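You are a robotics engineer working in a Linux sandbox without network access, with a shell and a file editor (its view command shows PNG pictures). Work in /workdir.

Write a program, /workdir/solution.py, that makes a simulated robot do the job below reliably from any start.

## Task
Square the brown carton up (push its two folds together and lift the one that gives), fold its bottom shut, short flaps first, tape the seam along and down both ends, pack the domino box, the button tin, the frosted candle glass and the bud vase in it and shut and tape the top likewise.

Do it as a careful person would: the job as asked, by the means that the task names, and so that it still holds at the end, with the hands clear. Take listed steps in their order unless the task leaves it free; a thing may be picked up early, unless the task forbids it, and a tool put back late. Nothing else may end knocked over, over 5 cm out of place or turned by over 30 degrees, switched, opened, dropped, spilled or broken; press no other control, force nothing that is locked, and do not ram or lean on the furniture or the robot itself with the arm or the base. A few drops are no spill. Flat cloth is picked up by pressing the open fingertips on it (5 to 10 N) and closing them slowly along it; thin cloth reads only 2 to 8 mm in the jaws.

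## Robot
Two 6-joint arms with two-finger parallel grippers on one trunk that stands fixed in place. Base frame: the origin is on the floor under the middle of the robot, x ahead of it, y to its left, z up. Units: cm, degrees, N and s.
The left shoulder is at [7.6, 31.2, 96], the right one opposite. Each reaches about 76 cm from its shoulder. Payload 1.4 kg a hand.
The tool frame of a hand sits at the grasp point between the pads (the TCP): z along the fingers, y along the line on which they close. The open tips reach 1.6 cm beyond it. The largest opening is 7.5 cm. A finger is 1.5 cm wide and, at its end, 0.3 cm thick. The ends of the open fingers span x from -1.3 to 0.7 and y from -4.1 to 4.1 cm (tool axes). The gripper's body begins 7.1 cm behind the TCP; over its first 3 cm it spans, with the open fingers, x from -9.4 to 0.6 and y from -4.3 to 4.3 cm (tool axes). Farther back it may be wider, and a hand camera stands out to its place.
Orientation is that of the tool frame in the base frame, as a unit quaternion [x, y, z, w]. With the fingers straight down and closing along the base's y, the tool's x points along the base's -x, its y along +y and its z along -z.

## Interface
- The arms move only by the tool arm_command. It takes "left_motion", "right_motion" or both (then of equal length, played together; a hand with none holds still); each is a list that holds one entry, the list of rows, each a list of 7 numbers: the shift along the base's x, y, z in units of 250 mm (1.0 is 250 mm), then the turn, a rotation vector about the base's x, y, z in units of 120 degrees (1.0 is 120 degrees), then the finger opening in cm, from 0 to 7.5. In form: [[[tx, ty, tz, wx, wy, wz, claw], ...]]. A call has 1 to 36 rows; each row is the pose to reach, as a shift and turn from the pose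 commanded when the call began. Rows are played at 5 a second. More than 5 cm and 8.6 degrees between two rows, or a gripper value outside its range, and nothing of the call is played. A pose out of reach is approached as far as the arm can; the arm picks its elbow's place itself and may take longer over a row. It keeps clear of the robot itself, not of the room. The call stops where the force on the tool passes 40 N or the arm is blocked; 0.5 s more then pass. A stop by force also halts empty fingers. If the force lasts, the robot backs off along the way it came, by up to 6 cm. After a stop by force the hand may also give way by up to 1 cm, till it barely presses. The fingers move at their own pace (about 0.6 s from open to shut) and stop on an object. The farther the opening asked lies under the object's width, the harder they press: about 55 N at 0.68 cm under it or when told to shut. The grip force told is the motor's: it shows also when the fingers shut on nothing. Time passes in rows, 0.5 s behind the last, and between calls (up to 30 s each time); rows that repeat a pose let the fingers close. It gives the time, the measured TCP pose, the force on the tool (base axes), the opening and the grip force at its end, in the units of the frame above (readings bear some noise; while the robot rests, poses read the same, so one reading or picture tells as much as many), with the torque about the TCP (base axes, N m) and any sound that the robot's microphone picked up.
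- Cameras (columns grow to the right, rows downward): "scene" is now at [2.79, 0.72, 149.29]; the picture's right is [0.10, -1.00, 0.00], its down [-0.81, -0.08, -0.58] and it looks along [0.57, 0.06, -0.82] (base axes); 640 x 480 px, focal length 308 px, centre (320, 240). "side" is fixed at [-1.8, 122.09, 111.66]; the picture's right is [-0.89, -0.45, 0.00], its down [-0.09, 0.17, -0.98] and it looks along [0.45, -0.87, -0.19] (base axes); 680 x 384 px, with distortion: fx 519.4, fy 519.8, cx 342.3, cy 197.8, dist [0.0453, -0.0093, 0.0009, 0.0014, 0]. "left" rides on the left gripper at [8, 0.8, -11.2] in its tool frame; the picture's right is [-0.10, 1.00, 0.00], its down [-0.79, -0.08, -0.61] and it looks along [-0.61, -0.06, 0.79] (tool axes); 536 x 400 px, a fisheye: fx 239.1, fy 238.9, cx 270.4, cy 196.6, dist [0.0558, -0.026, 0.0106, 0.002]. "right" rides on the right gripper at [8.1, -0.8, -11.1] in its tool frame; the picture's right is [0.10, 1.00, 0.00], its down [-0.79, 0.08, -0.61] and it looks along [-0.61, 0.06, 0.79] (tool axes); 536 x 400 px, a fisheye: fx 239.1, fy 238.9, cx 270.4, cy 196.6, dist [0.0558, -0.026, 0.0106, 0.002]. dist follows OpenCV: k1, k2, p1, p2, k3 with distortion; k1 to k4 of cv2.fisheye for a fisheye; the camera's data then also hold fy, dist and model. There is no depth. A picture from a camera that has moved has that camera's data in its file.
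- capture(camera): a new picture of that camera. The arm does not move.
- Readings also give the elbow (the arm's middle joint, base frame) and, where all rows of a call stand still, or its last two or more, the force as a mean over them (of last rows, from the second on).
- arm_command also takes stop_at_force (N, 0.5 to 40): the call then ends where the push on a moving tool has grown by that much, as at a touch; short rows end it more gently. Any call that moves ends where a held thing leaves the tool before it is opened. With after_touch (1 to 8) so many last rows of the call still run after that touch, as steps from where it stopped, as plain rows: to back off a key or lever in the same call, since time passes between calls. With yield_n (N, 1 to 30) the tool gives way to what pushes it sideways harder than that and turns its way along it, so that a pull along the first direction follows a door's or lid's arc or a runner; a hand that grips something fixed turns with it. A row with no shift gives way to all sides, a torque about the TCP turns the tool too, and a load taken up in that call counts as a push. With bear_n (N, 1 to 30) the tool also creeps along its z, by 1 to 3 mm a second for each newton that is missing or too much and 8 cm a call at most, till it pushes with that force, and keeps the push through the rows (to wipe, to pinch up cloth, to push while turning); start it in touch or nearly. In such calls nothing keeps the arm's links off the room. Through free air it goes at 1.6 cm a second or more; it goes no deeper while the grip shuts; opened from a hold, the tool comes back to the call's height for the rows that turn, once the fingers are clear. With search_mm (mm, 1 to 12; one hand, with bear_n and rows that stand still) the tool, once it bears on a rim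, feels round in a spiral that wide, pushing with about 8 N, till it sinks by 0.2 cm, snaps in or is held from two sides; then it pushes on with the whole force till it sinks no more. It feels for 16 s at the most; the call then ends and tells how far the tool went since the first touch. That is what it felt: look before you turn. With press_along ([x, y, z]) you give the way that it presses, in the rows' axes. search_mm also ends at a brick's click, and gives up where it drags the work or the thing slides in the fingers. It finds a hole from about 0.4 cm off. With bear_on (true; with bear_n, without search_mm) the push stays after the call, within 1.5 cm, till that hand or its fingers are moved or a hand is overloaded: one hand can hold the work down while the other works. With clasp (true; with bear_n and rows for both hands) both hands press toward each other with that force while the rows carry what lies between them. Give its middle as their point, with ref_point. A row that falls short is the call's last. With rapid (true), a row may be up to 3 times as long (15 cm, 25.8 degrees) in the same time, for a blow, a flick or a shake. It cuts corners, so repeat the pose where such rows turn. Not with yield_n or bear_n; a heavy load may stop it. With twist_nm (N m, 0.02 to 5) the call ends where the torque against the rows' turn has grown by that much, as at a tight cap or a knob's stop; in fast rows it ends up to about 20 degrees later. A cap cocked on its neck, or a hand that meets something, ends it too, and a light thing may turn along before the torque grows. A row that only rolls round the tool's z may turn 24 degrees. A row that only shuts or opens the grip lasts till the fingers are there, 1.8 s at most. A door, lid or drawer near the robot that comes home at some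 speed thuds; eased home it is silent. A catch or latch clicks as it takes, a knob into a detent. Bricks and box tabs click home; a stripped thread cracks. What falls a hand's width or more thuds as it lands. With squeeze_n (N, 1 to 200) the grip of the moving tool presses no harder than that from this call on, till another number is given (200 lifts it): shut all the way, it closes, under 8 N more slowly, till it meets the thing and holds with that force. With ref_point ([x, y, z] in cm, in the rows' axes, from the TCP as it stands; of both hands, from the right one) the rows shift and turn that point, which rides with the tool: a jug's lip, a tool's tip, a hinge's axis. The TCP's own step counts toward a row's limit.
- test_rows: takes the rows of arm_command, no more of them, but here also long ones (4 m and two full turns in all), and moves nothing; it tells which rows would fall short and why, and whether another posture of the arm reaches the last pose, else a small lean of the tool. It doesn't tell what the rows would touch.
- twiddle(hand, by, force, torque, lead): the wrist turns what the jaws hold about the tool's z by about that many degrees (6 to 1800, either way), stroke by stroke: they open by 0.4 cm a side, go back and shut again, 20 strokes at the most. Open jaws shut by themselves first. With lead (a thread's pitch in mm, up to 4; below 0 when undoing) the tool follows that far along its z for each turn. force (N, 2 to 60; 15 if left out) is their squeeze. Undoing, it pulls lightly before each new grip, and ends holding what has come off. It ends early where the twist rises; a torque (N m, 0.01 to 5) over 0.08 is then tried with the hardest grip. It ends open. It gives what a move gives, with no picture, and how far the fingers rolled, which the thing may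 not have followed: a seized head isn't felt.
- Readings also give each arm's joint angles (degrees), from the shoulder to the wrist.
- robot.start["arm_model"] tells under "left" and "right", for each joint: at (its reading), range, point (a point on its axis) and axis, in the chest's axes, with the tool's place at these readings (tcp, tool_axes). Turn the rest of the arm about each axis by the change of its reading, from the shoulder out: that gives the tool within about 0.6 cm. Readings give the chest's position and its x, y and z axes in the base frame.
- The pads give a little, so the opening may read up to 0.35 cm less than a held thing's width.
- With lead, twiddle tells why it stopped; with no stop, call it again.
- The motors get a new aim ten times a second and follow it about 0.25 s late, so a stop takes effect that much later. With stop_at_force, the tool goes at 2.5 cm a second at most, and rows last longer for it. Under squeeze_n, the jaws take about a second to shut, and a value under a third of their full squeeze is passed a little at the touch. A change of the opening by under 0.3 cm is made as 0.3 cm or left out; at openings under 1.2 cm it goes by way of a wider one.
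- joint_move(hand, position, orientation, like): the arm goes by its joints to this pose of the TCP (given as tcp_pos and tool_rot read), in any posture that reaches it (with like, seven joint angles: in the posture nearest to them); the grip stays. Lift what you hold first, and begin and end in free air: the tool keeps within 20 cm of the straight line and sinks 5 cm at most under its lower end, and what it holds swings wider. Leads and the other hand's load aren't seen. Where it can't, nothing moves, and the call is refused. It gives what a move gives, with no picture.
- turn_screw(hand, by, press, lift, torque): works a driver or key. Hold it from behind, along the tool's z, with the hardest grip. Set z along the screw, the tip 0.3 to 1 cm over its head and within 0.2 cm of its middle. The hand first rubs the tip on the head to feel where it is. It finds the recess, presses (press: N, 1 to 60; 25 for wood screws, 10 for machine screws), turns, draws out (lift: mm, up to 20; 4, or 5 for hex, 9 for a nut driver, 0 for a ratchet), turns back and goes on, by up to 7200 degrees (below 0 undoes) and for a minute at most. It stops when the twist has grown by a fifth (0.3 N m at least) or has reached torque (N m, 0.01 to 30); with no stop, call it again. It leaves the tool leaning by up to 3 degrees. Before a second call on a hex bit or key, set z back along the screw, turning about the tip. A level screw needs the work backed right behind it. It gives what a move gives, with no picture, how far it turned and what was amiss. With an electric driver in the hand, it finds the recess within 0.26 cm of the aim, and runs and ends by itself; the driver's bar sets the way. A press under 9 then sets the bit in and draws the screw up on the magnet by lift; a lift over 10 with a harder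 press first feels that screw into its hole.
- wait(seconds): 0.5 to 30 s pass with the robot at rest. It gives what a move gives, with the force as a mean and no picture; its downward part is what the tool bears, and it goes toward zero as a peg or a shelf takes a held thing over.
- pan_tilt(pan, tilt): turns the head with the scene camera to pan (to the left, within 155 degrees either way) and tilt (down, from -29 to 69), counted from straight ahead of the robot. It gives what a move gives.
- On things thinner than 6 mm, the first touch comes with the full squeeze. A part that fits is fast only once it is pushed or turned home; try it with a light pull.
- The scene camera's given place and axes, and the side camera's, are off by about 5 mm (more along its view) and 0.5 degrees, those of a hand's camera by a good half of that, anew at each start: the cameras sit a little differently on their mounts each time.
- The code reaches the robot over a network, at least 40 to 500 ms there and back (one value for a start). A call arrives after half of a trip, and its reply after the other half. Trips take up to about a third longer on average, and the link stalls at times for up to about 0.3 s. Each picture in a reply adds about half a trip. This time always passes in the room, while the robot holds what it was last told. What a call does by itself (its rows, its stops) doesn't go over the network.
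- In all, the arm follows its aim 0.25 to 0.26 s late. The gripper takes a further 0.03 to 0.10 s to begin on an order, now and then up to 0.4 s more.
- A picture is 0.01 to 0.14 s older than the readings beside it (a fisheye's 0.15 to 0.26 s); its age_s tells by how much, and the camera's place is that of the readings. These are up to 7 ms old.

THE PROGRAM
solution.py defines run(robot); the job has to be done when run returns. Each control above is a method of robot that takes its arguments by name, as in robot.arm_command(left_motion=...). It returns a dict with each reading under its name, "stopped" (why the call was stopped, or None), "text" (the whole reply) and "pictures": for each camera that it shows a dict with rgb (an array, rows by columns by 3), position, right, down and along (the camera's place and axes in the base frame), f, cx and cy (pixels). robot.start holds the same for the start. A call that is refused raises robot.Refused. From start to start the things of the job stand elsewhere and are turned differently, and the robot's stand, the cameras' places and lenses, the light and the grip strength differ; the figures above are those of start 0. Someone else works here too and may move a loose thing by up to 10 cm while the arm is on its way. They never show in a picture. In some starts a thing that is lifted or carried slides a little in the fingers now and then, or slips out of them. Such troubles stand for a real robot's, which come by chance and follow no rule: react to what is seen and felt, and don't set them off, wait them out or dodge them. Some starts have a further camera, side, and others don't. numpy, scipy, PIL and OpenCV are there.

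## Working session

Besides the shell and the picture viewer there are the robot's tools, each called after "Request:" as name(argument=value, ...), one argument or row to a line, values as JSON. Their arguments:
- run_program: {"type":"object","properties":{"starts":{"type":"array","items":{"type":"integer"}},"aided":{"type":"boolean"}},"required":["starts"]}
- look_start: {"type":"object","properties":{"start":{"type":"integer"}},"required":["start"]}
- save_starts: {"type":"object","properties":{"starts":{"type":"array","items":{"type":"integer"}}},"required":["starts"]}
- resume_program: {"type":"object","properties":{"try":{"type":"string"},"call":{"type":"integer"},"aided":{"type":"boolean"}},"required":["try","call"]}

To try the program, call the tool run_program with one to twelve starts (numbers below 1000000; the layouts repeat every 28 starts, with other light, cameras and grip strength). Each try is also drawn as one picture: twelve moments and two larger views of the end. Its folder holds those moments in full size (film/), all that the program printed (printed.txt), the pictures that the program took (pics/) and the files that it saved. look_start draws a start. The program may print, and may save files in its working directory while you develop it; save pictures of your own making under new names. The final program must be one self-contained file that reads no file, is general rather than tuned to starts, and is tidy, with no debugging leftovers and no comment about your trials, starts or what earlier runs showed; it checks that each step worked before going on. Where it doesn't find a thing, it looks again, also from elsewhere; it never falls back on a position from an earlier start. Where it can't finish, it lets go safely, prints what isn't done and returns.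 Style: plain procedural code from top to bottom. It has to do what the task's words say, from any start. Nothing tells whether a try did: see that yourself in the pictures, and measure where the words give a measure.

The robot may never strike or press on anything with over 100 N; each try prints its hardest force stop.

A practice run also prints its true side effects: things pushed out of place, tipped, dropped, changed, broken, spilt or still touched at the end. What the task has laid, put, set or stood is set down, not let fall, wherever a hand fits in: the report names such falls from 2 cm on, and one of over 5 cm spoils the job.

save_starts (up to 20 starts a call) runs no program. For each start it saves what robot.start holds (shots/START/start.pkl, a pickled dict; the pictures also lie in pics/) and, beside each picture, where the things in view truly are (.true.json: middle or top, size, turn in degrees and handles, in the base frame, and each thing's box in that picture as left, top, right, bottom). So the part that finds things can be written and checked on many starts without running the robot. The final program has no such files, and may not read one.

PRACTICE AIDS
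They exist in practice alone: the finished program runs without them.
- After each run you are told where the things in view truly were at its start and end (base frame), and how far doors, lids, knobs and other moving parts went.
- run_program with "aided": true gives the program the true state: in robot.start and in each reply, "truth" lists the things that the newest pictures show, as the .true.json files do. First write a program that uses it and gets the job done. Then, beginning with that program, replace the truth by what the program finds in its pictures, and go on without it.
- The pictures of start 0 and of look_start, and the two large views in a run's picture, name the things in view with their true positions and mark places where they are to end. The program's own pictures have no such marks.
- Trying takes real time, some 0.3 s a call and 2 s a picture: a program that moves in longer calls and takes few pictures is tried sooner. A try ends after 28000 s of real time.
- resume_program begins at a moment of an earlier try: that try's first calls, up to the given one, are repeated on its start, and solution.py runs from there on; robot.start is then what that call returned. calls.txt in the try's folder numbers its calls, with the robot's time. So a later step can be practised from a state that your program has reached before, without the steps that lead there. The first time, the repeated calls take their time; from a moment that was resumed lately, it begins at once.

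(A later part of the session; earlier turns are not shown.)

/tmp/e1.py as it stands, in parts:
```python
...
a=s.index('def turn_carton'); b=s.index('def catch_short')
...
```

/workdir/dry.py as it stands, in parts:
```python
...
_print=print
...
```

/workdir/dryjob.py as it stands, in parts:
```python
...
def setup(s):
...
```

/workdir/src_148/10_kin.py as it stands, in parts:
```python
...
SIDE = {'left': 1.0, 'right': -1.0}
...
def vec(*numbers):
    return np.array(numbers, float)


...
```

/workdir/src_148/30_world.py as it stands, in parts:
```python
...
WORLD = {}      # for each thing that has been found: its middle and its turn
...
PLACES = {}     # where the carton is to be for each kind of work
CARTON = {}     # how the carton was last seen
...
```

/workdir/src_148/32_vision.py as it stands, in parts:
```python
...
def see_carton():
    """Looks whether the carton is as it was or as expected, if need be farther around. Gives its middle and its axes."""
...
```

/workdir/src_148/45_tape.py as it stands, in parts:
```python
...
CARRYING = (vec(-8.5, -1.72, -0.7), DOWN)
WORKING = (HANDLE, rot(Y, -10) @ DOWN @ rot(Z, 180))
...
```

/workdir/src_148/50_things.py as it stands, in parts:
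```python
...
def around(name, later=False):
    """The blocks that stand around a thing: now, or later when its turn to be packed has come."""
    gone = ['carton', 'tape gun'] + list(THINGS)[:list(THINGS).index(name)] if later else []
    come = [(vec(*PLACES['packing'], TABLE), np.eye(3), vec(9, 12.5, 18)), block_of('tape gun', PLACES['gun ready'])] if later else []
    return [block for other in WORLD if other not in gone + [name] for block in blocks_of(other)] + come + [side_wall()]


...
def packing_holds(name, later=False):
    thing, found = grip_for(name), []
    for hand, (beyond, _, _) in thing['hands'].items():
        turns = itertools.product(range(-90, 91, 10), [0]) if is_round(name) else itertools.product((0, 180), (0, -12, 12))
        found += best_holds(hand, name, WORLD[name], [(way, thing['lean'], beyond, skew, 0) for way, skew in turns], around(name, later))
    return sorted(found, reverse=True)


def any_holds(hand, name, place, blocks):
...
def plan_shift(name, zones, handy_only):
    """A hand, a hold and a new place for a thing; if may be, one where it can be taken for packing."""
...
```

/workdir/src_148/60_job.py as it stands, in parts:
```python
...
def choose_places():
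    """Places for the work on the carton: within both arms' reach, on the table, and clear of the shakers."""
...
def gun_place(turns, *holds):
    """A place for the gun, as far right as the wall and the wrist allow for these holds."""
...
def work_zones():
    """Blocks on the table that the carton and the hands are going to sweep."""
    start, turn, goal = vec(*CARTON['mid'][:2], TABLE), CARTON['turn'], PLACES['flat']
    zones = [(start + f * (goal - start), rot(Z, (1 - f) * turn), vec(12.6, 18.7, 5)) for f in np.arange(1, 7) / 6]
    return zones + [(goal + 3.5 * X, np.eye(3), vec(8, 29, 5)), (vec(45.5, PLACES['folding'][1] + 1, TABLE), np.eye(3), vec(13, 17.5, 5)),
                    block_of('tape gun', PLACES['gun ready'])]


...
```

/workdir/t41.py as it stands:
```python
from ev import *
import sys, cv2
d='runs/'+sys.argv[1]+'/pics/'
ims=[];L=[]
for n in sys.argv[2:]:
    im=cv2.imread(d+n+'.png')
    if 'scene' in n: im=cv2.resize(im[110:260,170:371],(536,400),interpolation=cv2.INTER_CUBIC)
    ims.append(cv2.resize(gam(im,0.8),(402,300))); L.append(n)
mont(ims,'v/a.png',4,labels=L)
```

```bash
cd /workdir; ./py t41.py 148_start315 080_scene 103_scene 125_scene 127_scene 141_scene 142_scene 145_left 157_left 167_scene 168_scene 178_scene 179_scene 183_right 201_scene 204_scene 206_scene; cat src/35_hands.py; cat dryjob.py
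```

```text
# ---------------------------------------------------------------- taking things and setting them down

# How each thing is gripped for packing: the height, the lean, and for each hand that can do it how far beyond the
# thing's middle it grips and where in the carton (across, along) it then has room to go down.
THINGS = {
    'domino box': dict(height=2.4, lean=24, hands=dict(left=(1.8, 3.9, -4.2), right=(3.9, 3.9, 3.0))),
    'button tin': dict(height=2.4, lean=20, hands=dict(left=(2.0, -3.8, -3.7), right=(3.0, -3.8, 2.6))),
    'bud vase': dict(height=6.5, lean=48, hands=dict(right=(0.4, 2.7, 9.3))),
    'frosted candle glass': dict(height=4.6, lean=45, hands=dict(right=(0.0, -2.7, 7.8))),
}
TOPPLED = {
    'bud vase': dict(height=2.6, lean=35, hands=dict(right=(0.0, 2.7, 7.2))),
    'frosted candle glass': dict(height=2.9, lean=35, hands=dict(right=(0.0, -2.7, 7.5))),
}
# The least and the most that the fingers read, their squeeze, the weight, and how far ahead of the middle that bears.
HANDLING = {
    'domino box': (2.9, 5.6, 30, 1.8, 0), 'button tin': (2.9, 5.8, 30, 1.0, 0), 'bud vase': (1.9, 3.3, 30, 1.0, 0),
    'frosted candle glass': (4.3, 6.0, 30, 1.0, 0), 'tape gun': (1.4, 2.8, 200, 5.5, 3),
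}
CARRY = 101.0
TRIED = {}      # where each thing lay when a hand last went for it in vain
MISSED = []     # the things that the fingers have shut beside since they last held one
LIFTED = []     # the box that has been lifted and not set down


def grip_for(name):
    return (TOPPLED if has_toppled(name) else THINGS)[name]


def hover(hand, p, R, width):
    """A pose at carrying height over p, drawn in toward the shoulder as far as the arm's reach asks."""
    p = vec(*p[:2], max(CARRY, p[2]))
    inward = unit(vec(6, 30 * SIDE[hand], p[2]) - p)
    for _ in range(20):
        if joints_for(hand, p, R)[0][2] > 40:
            break
        p = p + inward
    return p, reachable(hand, p, R), width


def rise(hand, width):
    """Lifts the hand straight up, and on to carrying height."""
    p, R, _ = AIM[hand]
    move(**{hand: (p + 3 * Z, R, width)}, speed=8)
    move(**{hand: [(p + 9 * Z, reachable(hand, p + 9 * Z, R), width), hover(hand, p + 9 * Z, R, width)]}, speed=15)


def seen_aside(hand, name):
    """How far the hand's camera sees a thing off its place, square to the line of sight; None if it is not there."""
    pic = picture(hand)
    claim(pic, parts_of('leaflet'))
    shows, (middle, turn) = fit_thing(pic, name, WORLD[name], reach=5)
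    off = vec(*(middle - WORLD[name][0][:2]), 0)
    sight = unit(vec(*middle, TABLE + SIZE[name][2] / 2) - pic['position'])
    aside = unit(pose(hand)[1][:, 1] * vec(1, 1, 0))
    aside = aside * (off @ aside) if name == 'tape gun' else off - sight * (off @ sight)
    print('hand sees', name, shows * 10, off, turn - WORLD[name][1], aside)
    there = shows > 0.2 and np.linalg.norm(aside) < 2.8 and np.linalg.norm(off) < 5.5 and abs(turn - WORLD[name][1]) < 16
    return aside if there else None


def take(hand, name, p, R):
    """Takes hold of a thing, steering by the hand's camera, and deeper after a miss.

    The camera has to see the thing there, unless it has lain there since the last try."""
    (middle, turn), (least, most, squeeze, weight, ahead) = WORLD[name], HANDLING[name]
    before, TRIED[name] = TRIED.get(name, vec(0, 0)), middle[:2]
    over, off = vec(*p[:2], TABLE + SIZE[name][2] + 3), 0 * Z
    move(**{hand: swing(hand, hover(hand, p, R, 7.5)) + [(over + up * Z, R, 7.5) for up in (2.5, 0.9, 0)]}, speed=15)
    for spot in (over - 0.5 * Z, p + 0.5 * min(MISSED.count(name), 2) * R[:, 2]):
        aside = seen_aside(hand, name)
        if aside is None and np.linalg.norm(before - middle[:2]) > 1:
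            look(hand, [name])
            raise Trouble(f'the {name} is not where it was')
        off = off if aside is None else aside * vec(0.75, 0.75, 1.0)
        move(**{hand: (spot + off, R, 7.5)}, speed=6)
    grip(hand, 0, squeeze)
    print('width', name, opening(hand) * 10); tell(name)
    if not least < opening(hand) < (6 if has_toppled(name) else most):
        MISSED.append(name)
        look(hand, [name])
        raise Trouble(f'the {name} was missed')
    MISSED.clear()
    del TRIED[name]
    TAKEN[hand] = AIM[hand][:2]
    LOAD[hand] = (weight, R.T @ (vec(*middle[:2], p[2]) + ahead * rot(Z, turn) @ X - p))


def let_go(hand, width):
    """Takes the push off a thing that has been set down, and opens the fingers."""
    p, R, _ = AIM[hand]
    LOAD[hand] = EMPTY
    LIFTED.clear()
    move(**{hand: (vec(*p[:2], max(p[2], pose(hand)[0][2] - 0.3)), R, 0)})
    grip(hand, width)


def lower(hand, p, R):
    """Lowers the thing in the hand the last bit, lets go when the table bears it, and rises."""
    move(**{hand: (p + 4 * Z, R, 0)}, speed=10, turn=30)
    move(**{hand: (vec(*p[:2], min(p[2], TAKEN[hand][0][2]) - 0.3), R, 0)}, speed=4)
    let_go(hand, 7.5)
    rise(hand, 7.5)


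def set_down(hand, p, R):
    move(**{hand: swing(hand, hover(hand, p, R, 0)) + [(p + 9 * Z, reachable(hand, p + 9 * Z, R), 0)]}, speed=15, turn=35)
    settle(hand)
    lower(hand, p, R)


def lift(hand, name):
    """Lifts the thing in the hand. A box that then looks much smaller hangs from the fingers, and is laid back low end first."""
    if name in TOPPLED:
        return rise(hand, 0)
    (p, R), (middle, axes, half), pic = TAKEN[hand], block_of(name), picture(hand)
    inside = ndimage.binary_dilation(paint(pic, parts_of(name)) > 0, iterations=15)
    LIFTED.append(name)
    rise(hand, 0)
    before, after = ((likeness(one['tints'], shape_of(name)[0][0])[inside] > 0).sum() for one in (pic, picture(hand)))
    print('lifted', name, before, after, 100 * after / before)
    if after < 0.8 * before:
        back = axes[:, 0] * np.sign((middle - p - 1.5 * R[:, 2]) @ axes[:, 0])
        arc = [p + (2 * half[0] - 2) * ((1 - cos(angle)) * back + sin(angle) * Z) for angle in (85, 70, 50, 30)]
        move(**{hand: [(spot, R, 0) for spot in [arc[0] + 4 * Z] + arc]}, speed=8); tell(name)
        lower(hand, p, R)
        raise Trouble(f'the {name} has swung down in the fingers')


def withdraw():
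    """After a mishap: backs both hands off, puts back what one of them still carries, and takes them out to the sides."""
    ways = {}
    for hand in SIDE:
        LOAD[hand] = LOAD[hand] if opening(hand) > 1.2 else EMPTY
        (p, R), empty = pose(hand), LOAD[hand] is EMPTY
        width, back = min(opening(hand) + 2.2, 7.5) * empty, p + 2 * Z - 2.5 * R[:, 2]
        top = hover(hand, vec(*back[:2], 104 if empty else min(p[2] + 14, 116)), R, width)
        halfway = vec(*back[:2], (back[2] + top[0][2]) / 2)
        ways[hand] = [(p, R, AIM[hand][2])] + [(p, R, width)] * 4 + [(back, R, width), (halfway, R, width), top]
    move(**ways, speed=10)
    for hand in SIDE:
        if LOAD[hand] is not EMPTY:
            set_down(hand, *TAKEN[hand])
    rest('left', 'right')
exec(open('/workdir/dry.py').read())
import time
OUT=[]; EDG={}
def dev_begin(r): pass
def call(*a,**k): pass
def look(*a): pass
def look_for(*a): EDGES.update(EDG)
def calibrate(): return True
def seen_aside(*a): return 0*Z
def grip(hand,w,f=30):
    AIM[hand]=(*AIM[hand][:2],w); return max(w,0.3)
def opening(hand): return AIM[hand][2] or (HANDLING[CUR[0]][1]-0.7 if CUR[0] else 0.3)
def bare(*a): return 0
def withdraw(): OUT.append('WITHDRAW')
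def print(*a):
    if a and isinstance(a[0],str) and a[0].startswith(('Trouble','Not')): OUT.append(' '.join(map(str,a))[:60])
import pickle; LEAF=pickle.load(open('/workdir/leaf.pkl','rb'))
def see_carton():
    CARTON.update(GUESSES[-1] if GUESSES else {}); GUESSES.clear(); st=CARTON['stance']
    z=TABLE+(0.4 if abs(CARTON['shear'])>80 else 7.6 if st is LYING else 11.35 if st is ON_END else 5.2 if CARTON['shut'] else 12.6)
    CARTON['mid']=vec(*CARTON['mid'][:2],z)
    WORLD['carton']=(CARTON['mid'],CARTON['turn']); SIZE['carton']=(25.2,37.4,1.0) if abs(CARTON['shear'])>80 else (15.7,22.7,17.8)
    return CARTON['mid'],rot(Z,CARTON['turn'])
def picture(c): return None
def fit_carton(pic,start): return 1,1,start
def roller_astray(*a): return 0*Z
def tips(h): return AIM[h][0]
CUR=[None]
def wrapf(n):
    f=globals()[n]
    def g(*a,**k):
        OUT.append(n[:2]+':'+CUR[0][:4] if n=='set_down' else 'draw:'+a[0][:4] if n=='draw_nearer' else 'drag')
        return f(*a,**k)
    globals()[n]=g
for n in ('set_down','draw_nearer','drag'): wrapf(n)
_take=take
def take(hand,name,p,R):
    CUR[0]=name; return _take(hand,name,p,R)
_move=move
def move(*a,**k):
    n=len(TRACK); r=_move(*a,**k)
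    fs=inspect.stack(0)
    for i in range(n,len(TRACK)):
        t=list(TRACK[i]); t[0]=[f.function for f in fs[1:6]]; t[5]=[fs[1].lineno]; t.append(CUR[0]); TRACK[i]=t
    return r
def audit():
    o={}
    def put(k,v,t):
        k=(k,[f for f in t[0] if f not in('go','squeeze','grip','rise','pinch')][0])
        if v<o.get(k,(99,))[0]: o[k]=(v,t[5][0])
    for t in TRACK[::1]:
        tag,A,dev,W,held,line,cur=t
        B={h:allballs(h,A[h]) for h in SIDE}
        gunwork=any(f in tag for f in('move_gun','seal')) or held
        if held and 'tape' in tag: B['right']=np.vstack([B['right'],gun_balls(*A['right'][:2])])
        b=np.vstack(list(B.values())); low=b[b[:,2]-b[:,3]<96]
        if dev>17 and 'put_in' not in tag or dev>20: put('dev',-dev,t)
        if min(room(h,*A[h][:2]) for h in SIDE)<1: put('room',min(room(h,*A[h][:2]) for h in SIDE),t)
        if len(low):
          for n,(m,yw) in W.items():
            if n==cur and any(f in tag for f in('take','set_down','put_in','rise','lower','let_go')) or 'draw_nearer' in tag and n in('button tin','domino box'): continue
            if n=='carton' and (not any(f in tag for f in('pack','seal')) or 'put_in' in tag or 'tape' in tag): continue
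            if n=='tape gun':
                if not gunwork: put(n,bgap(low,gun_lying((m,yw))),t)
            elif n=='leaflet': put(n,gap_to_block(low,*block_of(n)),t)
            else: put(n,gap_to_block(low,vec(*m[:2],TABLE+SIZE[n][2]/2),rot(Z,yw),vec(*SIZE[n])/2),t)
        if np.linalg.norm(A['left'][0]-A['right'][0])<45: put('arms',bgap(B['left'],B['right'])+1.2,t)
        put('wall',(b[:,1]-b[:,3]).min()-EDGES['right']+3.3,t)
        put('trunk',min(gap_to_trunk(hand_balls(h,*A[h])) for h in SIDE)+1.9,t)
    return ['%s/%s@%d %.1f'%(k[0][:9],k[1],l,v) for k,(v,l) in o.items() if v<1.5]
def setup(s):
    T=truth(s); c,yaw=flat_of(s)
    sh=T.get('tall shaker',{}).get('centre') or list(vec(*T['short shaker']['centre'])+(4,-14,0))
    d,e=round((sh[0]-31.5)/5)*5,round((sh[1]-26)/5)*5
    table(d,e); EDG.update(EDGES); reset(); OUT.clear()
    WORLD['leaflet']=LEAF[s]; PACKED.clear(); PLACES.clear(); TRIED.clear()
    for n in THINGS: WORLD[n]=(vec(*T[n]['centre']),0 if is_round(n) else T[n]['yaw'])
    A=rot(Z,yaw+90)
    CARTON.clear(); CARTON.update(mid=c-7.5*A[:,1],turn=yaw+90,shear=-FLAT,stance=LYING,shut=False,flaps=[0,0,0,0]); see_carton()
    return d,e
if __name__=='__main__':
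  for s in map(int,sys.argv[1:]):
    de=setup(s); t=time.time()
    try: run(None); r='ok'
    except Trouble as x: r=str(x)
    _print(s,de,r,'%.0fs'%(time.time()-t),*[o for o in OUT if o!='se:tape'],'|',', '.join(audit()),flush=True)
```

View /workdir/v/a.png

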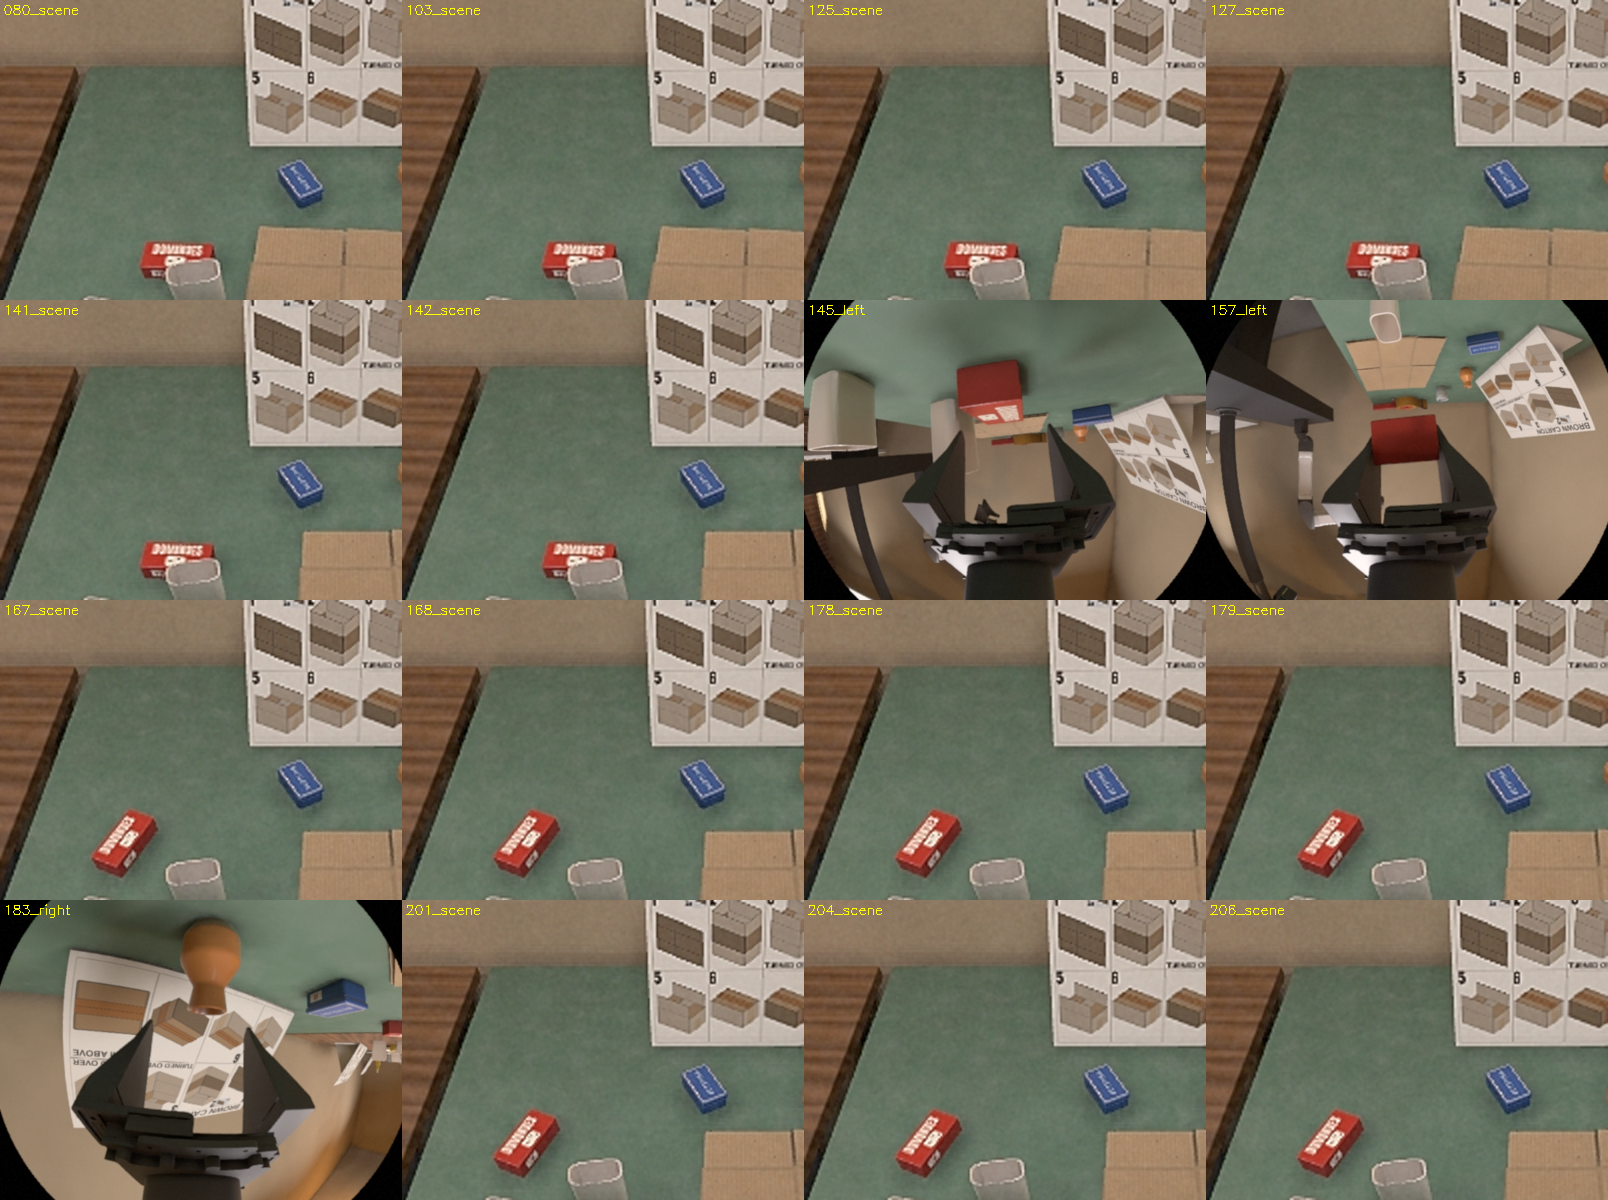

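```bash
cd /workdir; cat > t49.py <<'EOF'
src=open('/workdir/dryjob.py').read().split("if __name__=='__main__':")[0]
exec(src)
import time
setup(7); choose_places()
PLACES.update({'gun aside': gun_place([5], CARRYING), 'gun ready': gun_place(range(10, 60, 2), CARRYING, WORKING)})
_print(WORLD, PLACES)
CARTON.update(mid=PLACES['flat'],turn=0); see_carton()
WORLD['tape gun']=PLACES['gun aside']
WORLD['domino box']=(vec(58,29),-25)
n='button tin'
for pos in ((70.5,0.8),(68.8,-2.0),(68.3,-2.0),(69.3,-2.0),(68.8,-2.5),(68.8,-1.5)):
  for yaw in (24,27,30,33,36):
    WORLD[n]=(vec(*pos),yaw); t=time.time()
    ph=packing_holds(n,True)
    ah=[any_holds(h,n,WORLD[n],around(n)) for h in SIDE]
    t1=time.time()
    pl=plan_shift(n,work_zones(),True)
    _print(pos,yaw,'pack',[(round(p[0],2),p[1],p[2]) for p in ph[:1]],'any',[len(a) for a in ah],[a[0][2] for a in ah if a],'plan',pl and (pl[0],pl[2]),round(t1-t,1),round(time.time()-t1,1))
EOF
./py t49.py; sed -n 1,400p src/32_vision.py | grep -n "def look" -A32 | head -120
```

```text
{'tall shaker': (array([46.5, 16. ]), -81), 'short shaker': (array([42.5, 30. ]), -101), 'tape gun': (array([ 54.9, -50.8]), 6), 'leaflet': (array([ 83. , -11.2]), np.float64(0.0)), 'domino box': (array([53.7, 20.5, 75.7]), -93.0), 'button tin': (array([70.5,  0.8, 75.7]), 29.0), 'bud vase': (array([ 72.8, -19.4,  77.6]), 0), 'frosted candle glass': (array([ 43. , -36.8,  77.2]), 0), 'carton': (array([47.8, -9.4, 74.4]), -5.0)} {'flat': array([ 47.8, -18.5,  74. ]), 'folding': array([42.5, -5. ]), 'packing': array([43., -5.]), 'bottom': array([47.5, -4. ]), 'top': array([47.5, -4. ]), 'gun aside': (array([ 50.1, -56.8]), 5), 'gun ready': (array([ 48.7, -54.4]), 30)}
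(70.5, 0.8) 24 pack [] any [0, 0] [] plan None 0.4 0.8
(70.5, 0.8) 27 pack [] any [0, 0] [] plan None 0.2 0.6
(70.5, 0.8) 30 pack [] any [0, 0] [] plan None 0.3 0.7
(70.5, 0.8) 33 pack [] any [0, 0] [] plan None 0.3 0.7
(70.5, 0.8) 36 pack [] any [0, 0] [] plan None 0.3 0.7
(68.8, -2.0) 24 pack [] any [0, 6] [(0, 52, 0, 12, -14)] plan None 0.3 0.7
(68.8, -2.0) 27 pack [] any [0, 6] [(0, 52, 0, 12, -14)] plan None 0.3 0.7
(68.8, -2.0) 30 pack [] any [0, 6] [(0, 52, 0, 12, -14)] plan None 0.3 0.8
(68.8, -2.0) 33 pack [] any [0, 6] [(0, 42, -2.25, -12, -14)] plan None 0.5 0.9
(68.8, -2.0) 36 pack [] any [0, 8] [(0, 42, -2.25, 0, -14)] plan None 0.3 0.8
(68.3, -2.0) 24 pack [] any [0, 6] [(0, 52, 0, 12, -14)] plan None 0.3 0.7
(68.3, -2.0) 27 pack [] any [0, 7] [(0, 52, 0, 12, -14)] plan None 0.3 0.7
(68.3, -2.0) 30 pack [] any [0, 9] [(0, 42, -2.25, 0, -14)] plan None 0.3 0.8
(68.3, -2.0) 33 pack [] any [0, 9] [(0, 42, -2.25, 0, -14)] plan None 0.3 0.9
(68.3, -2.0) 36 pack [] any [0, 9] [(0, 42, -2.25, 0, -14)] plan None 0.3 0.8
(69.3, -2.0) 24 pack [] any [0, 4] [(0, 52, -2.25, 12, -14)] plan None 0.3 0.6
(69.3, -2.0) 27 pack [] any [0, 4] [(0, 52, -2.25, 12, -14)] plan None 0.3 0.7
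(69.3, -2.0) 30 pack [] any [0, 4] [(0, 52, -2.25, 12, -14)] plan None 0.3 0.6
(69.3, -2.0) 33 pack [] any [0, 4] [(0, 52, -2.25, 12, -14)] plan None 0.3 0.6
(69.3, -2.0) 36 pack [] any [0, 4] [(0, 52, -2.25, 12, -14)] plan None 0.3 0.6
(68.8, -2.5) 24 pack [] any [0, 6] [(0, 52, 0, 12, -14)] plan None 0.3 0.7
(68.8, -2.5) 27 pack [] any [0, 6] [(0, 52, 0, 12, -14)] plan None 0.3 0.7
(68.8, -2.5) 30 pack [] any [0, 7] [(0, 52, 0, 12, -14)] plan None 0.3 0.8
(68.8, -2.5) 33 pack [] any [0, 9] [(0, 42, -2.25, 0, -14)] plan None 0.4 1.2
(68.8, -2.5) 36 pack [] any [0, 8] [(0, 42, -2.25, 0, -14)] plan None 0.5 1.0
(68.8, -1.5) 24 pack [] any [0, 6] [(0, 52, 0, 12, -14)] plan None 0.4 1.0
(68.8, -1.5) 27 pack [] any [0, 6] [(0, 52, 0, 12, -14)] plan None 0.4 1.2
(68.8, -1.5) 30 pack [] any [0, 5] [(0, 52, 0, 12, -14)] plan None 0.4 1.2
(68.8, -1.5) 33 pack [] any [0, 5] [(0, 52, 0, 12, -14)] plan None 0.4 1.2
(68.8, -1.5) 36 pack [] any [0, 6] [(0, 42, -2.25, -12, -14)] plan None 0.4 1.2
323:def look(camera='scene', only=SIZE):
324-    """Finds all that stands on the table, or only some of it. Gives the names of the things that show well."""
325-    pic, shown = picture(camera), set()
326-    if not PLACES and camera == 'scene':
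327-        find_edges(pic)
328-    for name in ('leaflet', 'carton', 'tape gun', 'tall shaker', 'short shaker', *2 * ('bud vase', 'button tin', 'domino box',
329-                                                                                      'frosted candle glass')):
330-        if name == 'carton':
331-            if CARTON or find_flat(pic):
332-                claim(pic, carton_panels(carton_numbers())[0])
333-                shown.add(name)
334-        elif name not in only:
335-            claim(pic, parts_of(name))
336-        elif name not in [*PACKED, *shown]:
337-            shows, place = (find_either_way if camera in SIDE and name in THINGS else find_thing)(pic, name)
338-            if shows > (0.33 if name in ('leaflet', 'domino box') else 0.45):
339-                WORLD[name] = (place[0], 0 if is_round(name) else place[1])
340-                claim(pic, parts_of(name))
341-                shown.add(name)
342-    return shown
343-
344-
345:def look_for(*names):
346-    """Looks till these things show well: also with the hands drawn back and the head turned, and with the hands' cameras."""
347-    missing = set(names) - look()
348-    for pan in (15, -15):
349-        if missing:
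350-            move(**{hand: (vec(23, 42 * SIDE[hand], 108), leaning(X, 10), 7.5) for hand in SIDE})
351-            call('pan_tilt', pan=pan, tilt=55)
352-            missing -= look()
353-            call('pan_tilt', pan=0, tilt=55)
354-    for hand in SIDE:
355-        if missing and EDGES:
356-            move(**{hand: swing(hand, (vec(52, 15 * SIDE[hand] - 3, 104), leaning(X, 22), 7.5))})
357-            missing -= look(hand, missing)
358-            rest(hand)
359-    if missing:
360-        raise Trouble('not found: ' + ', '.join(missing))
```

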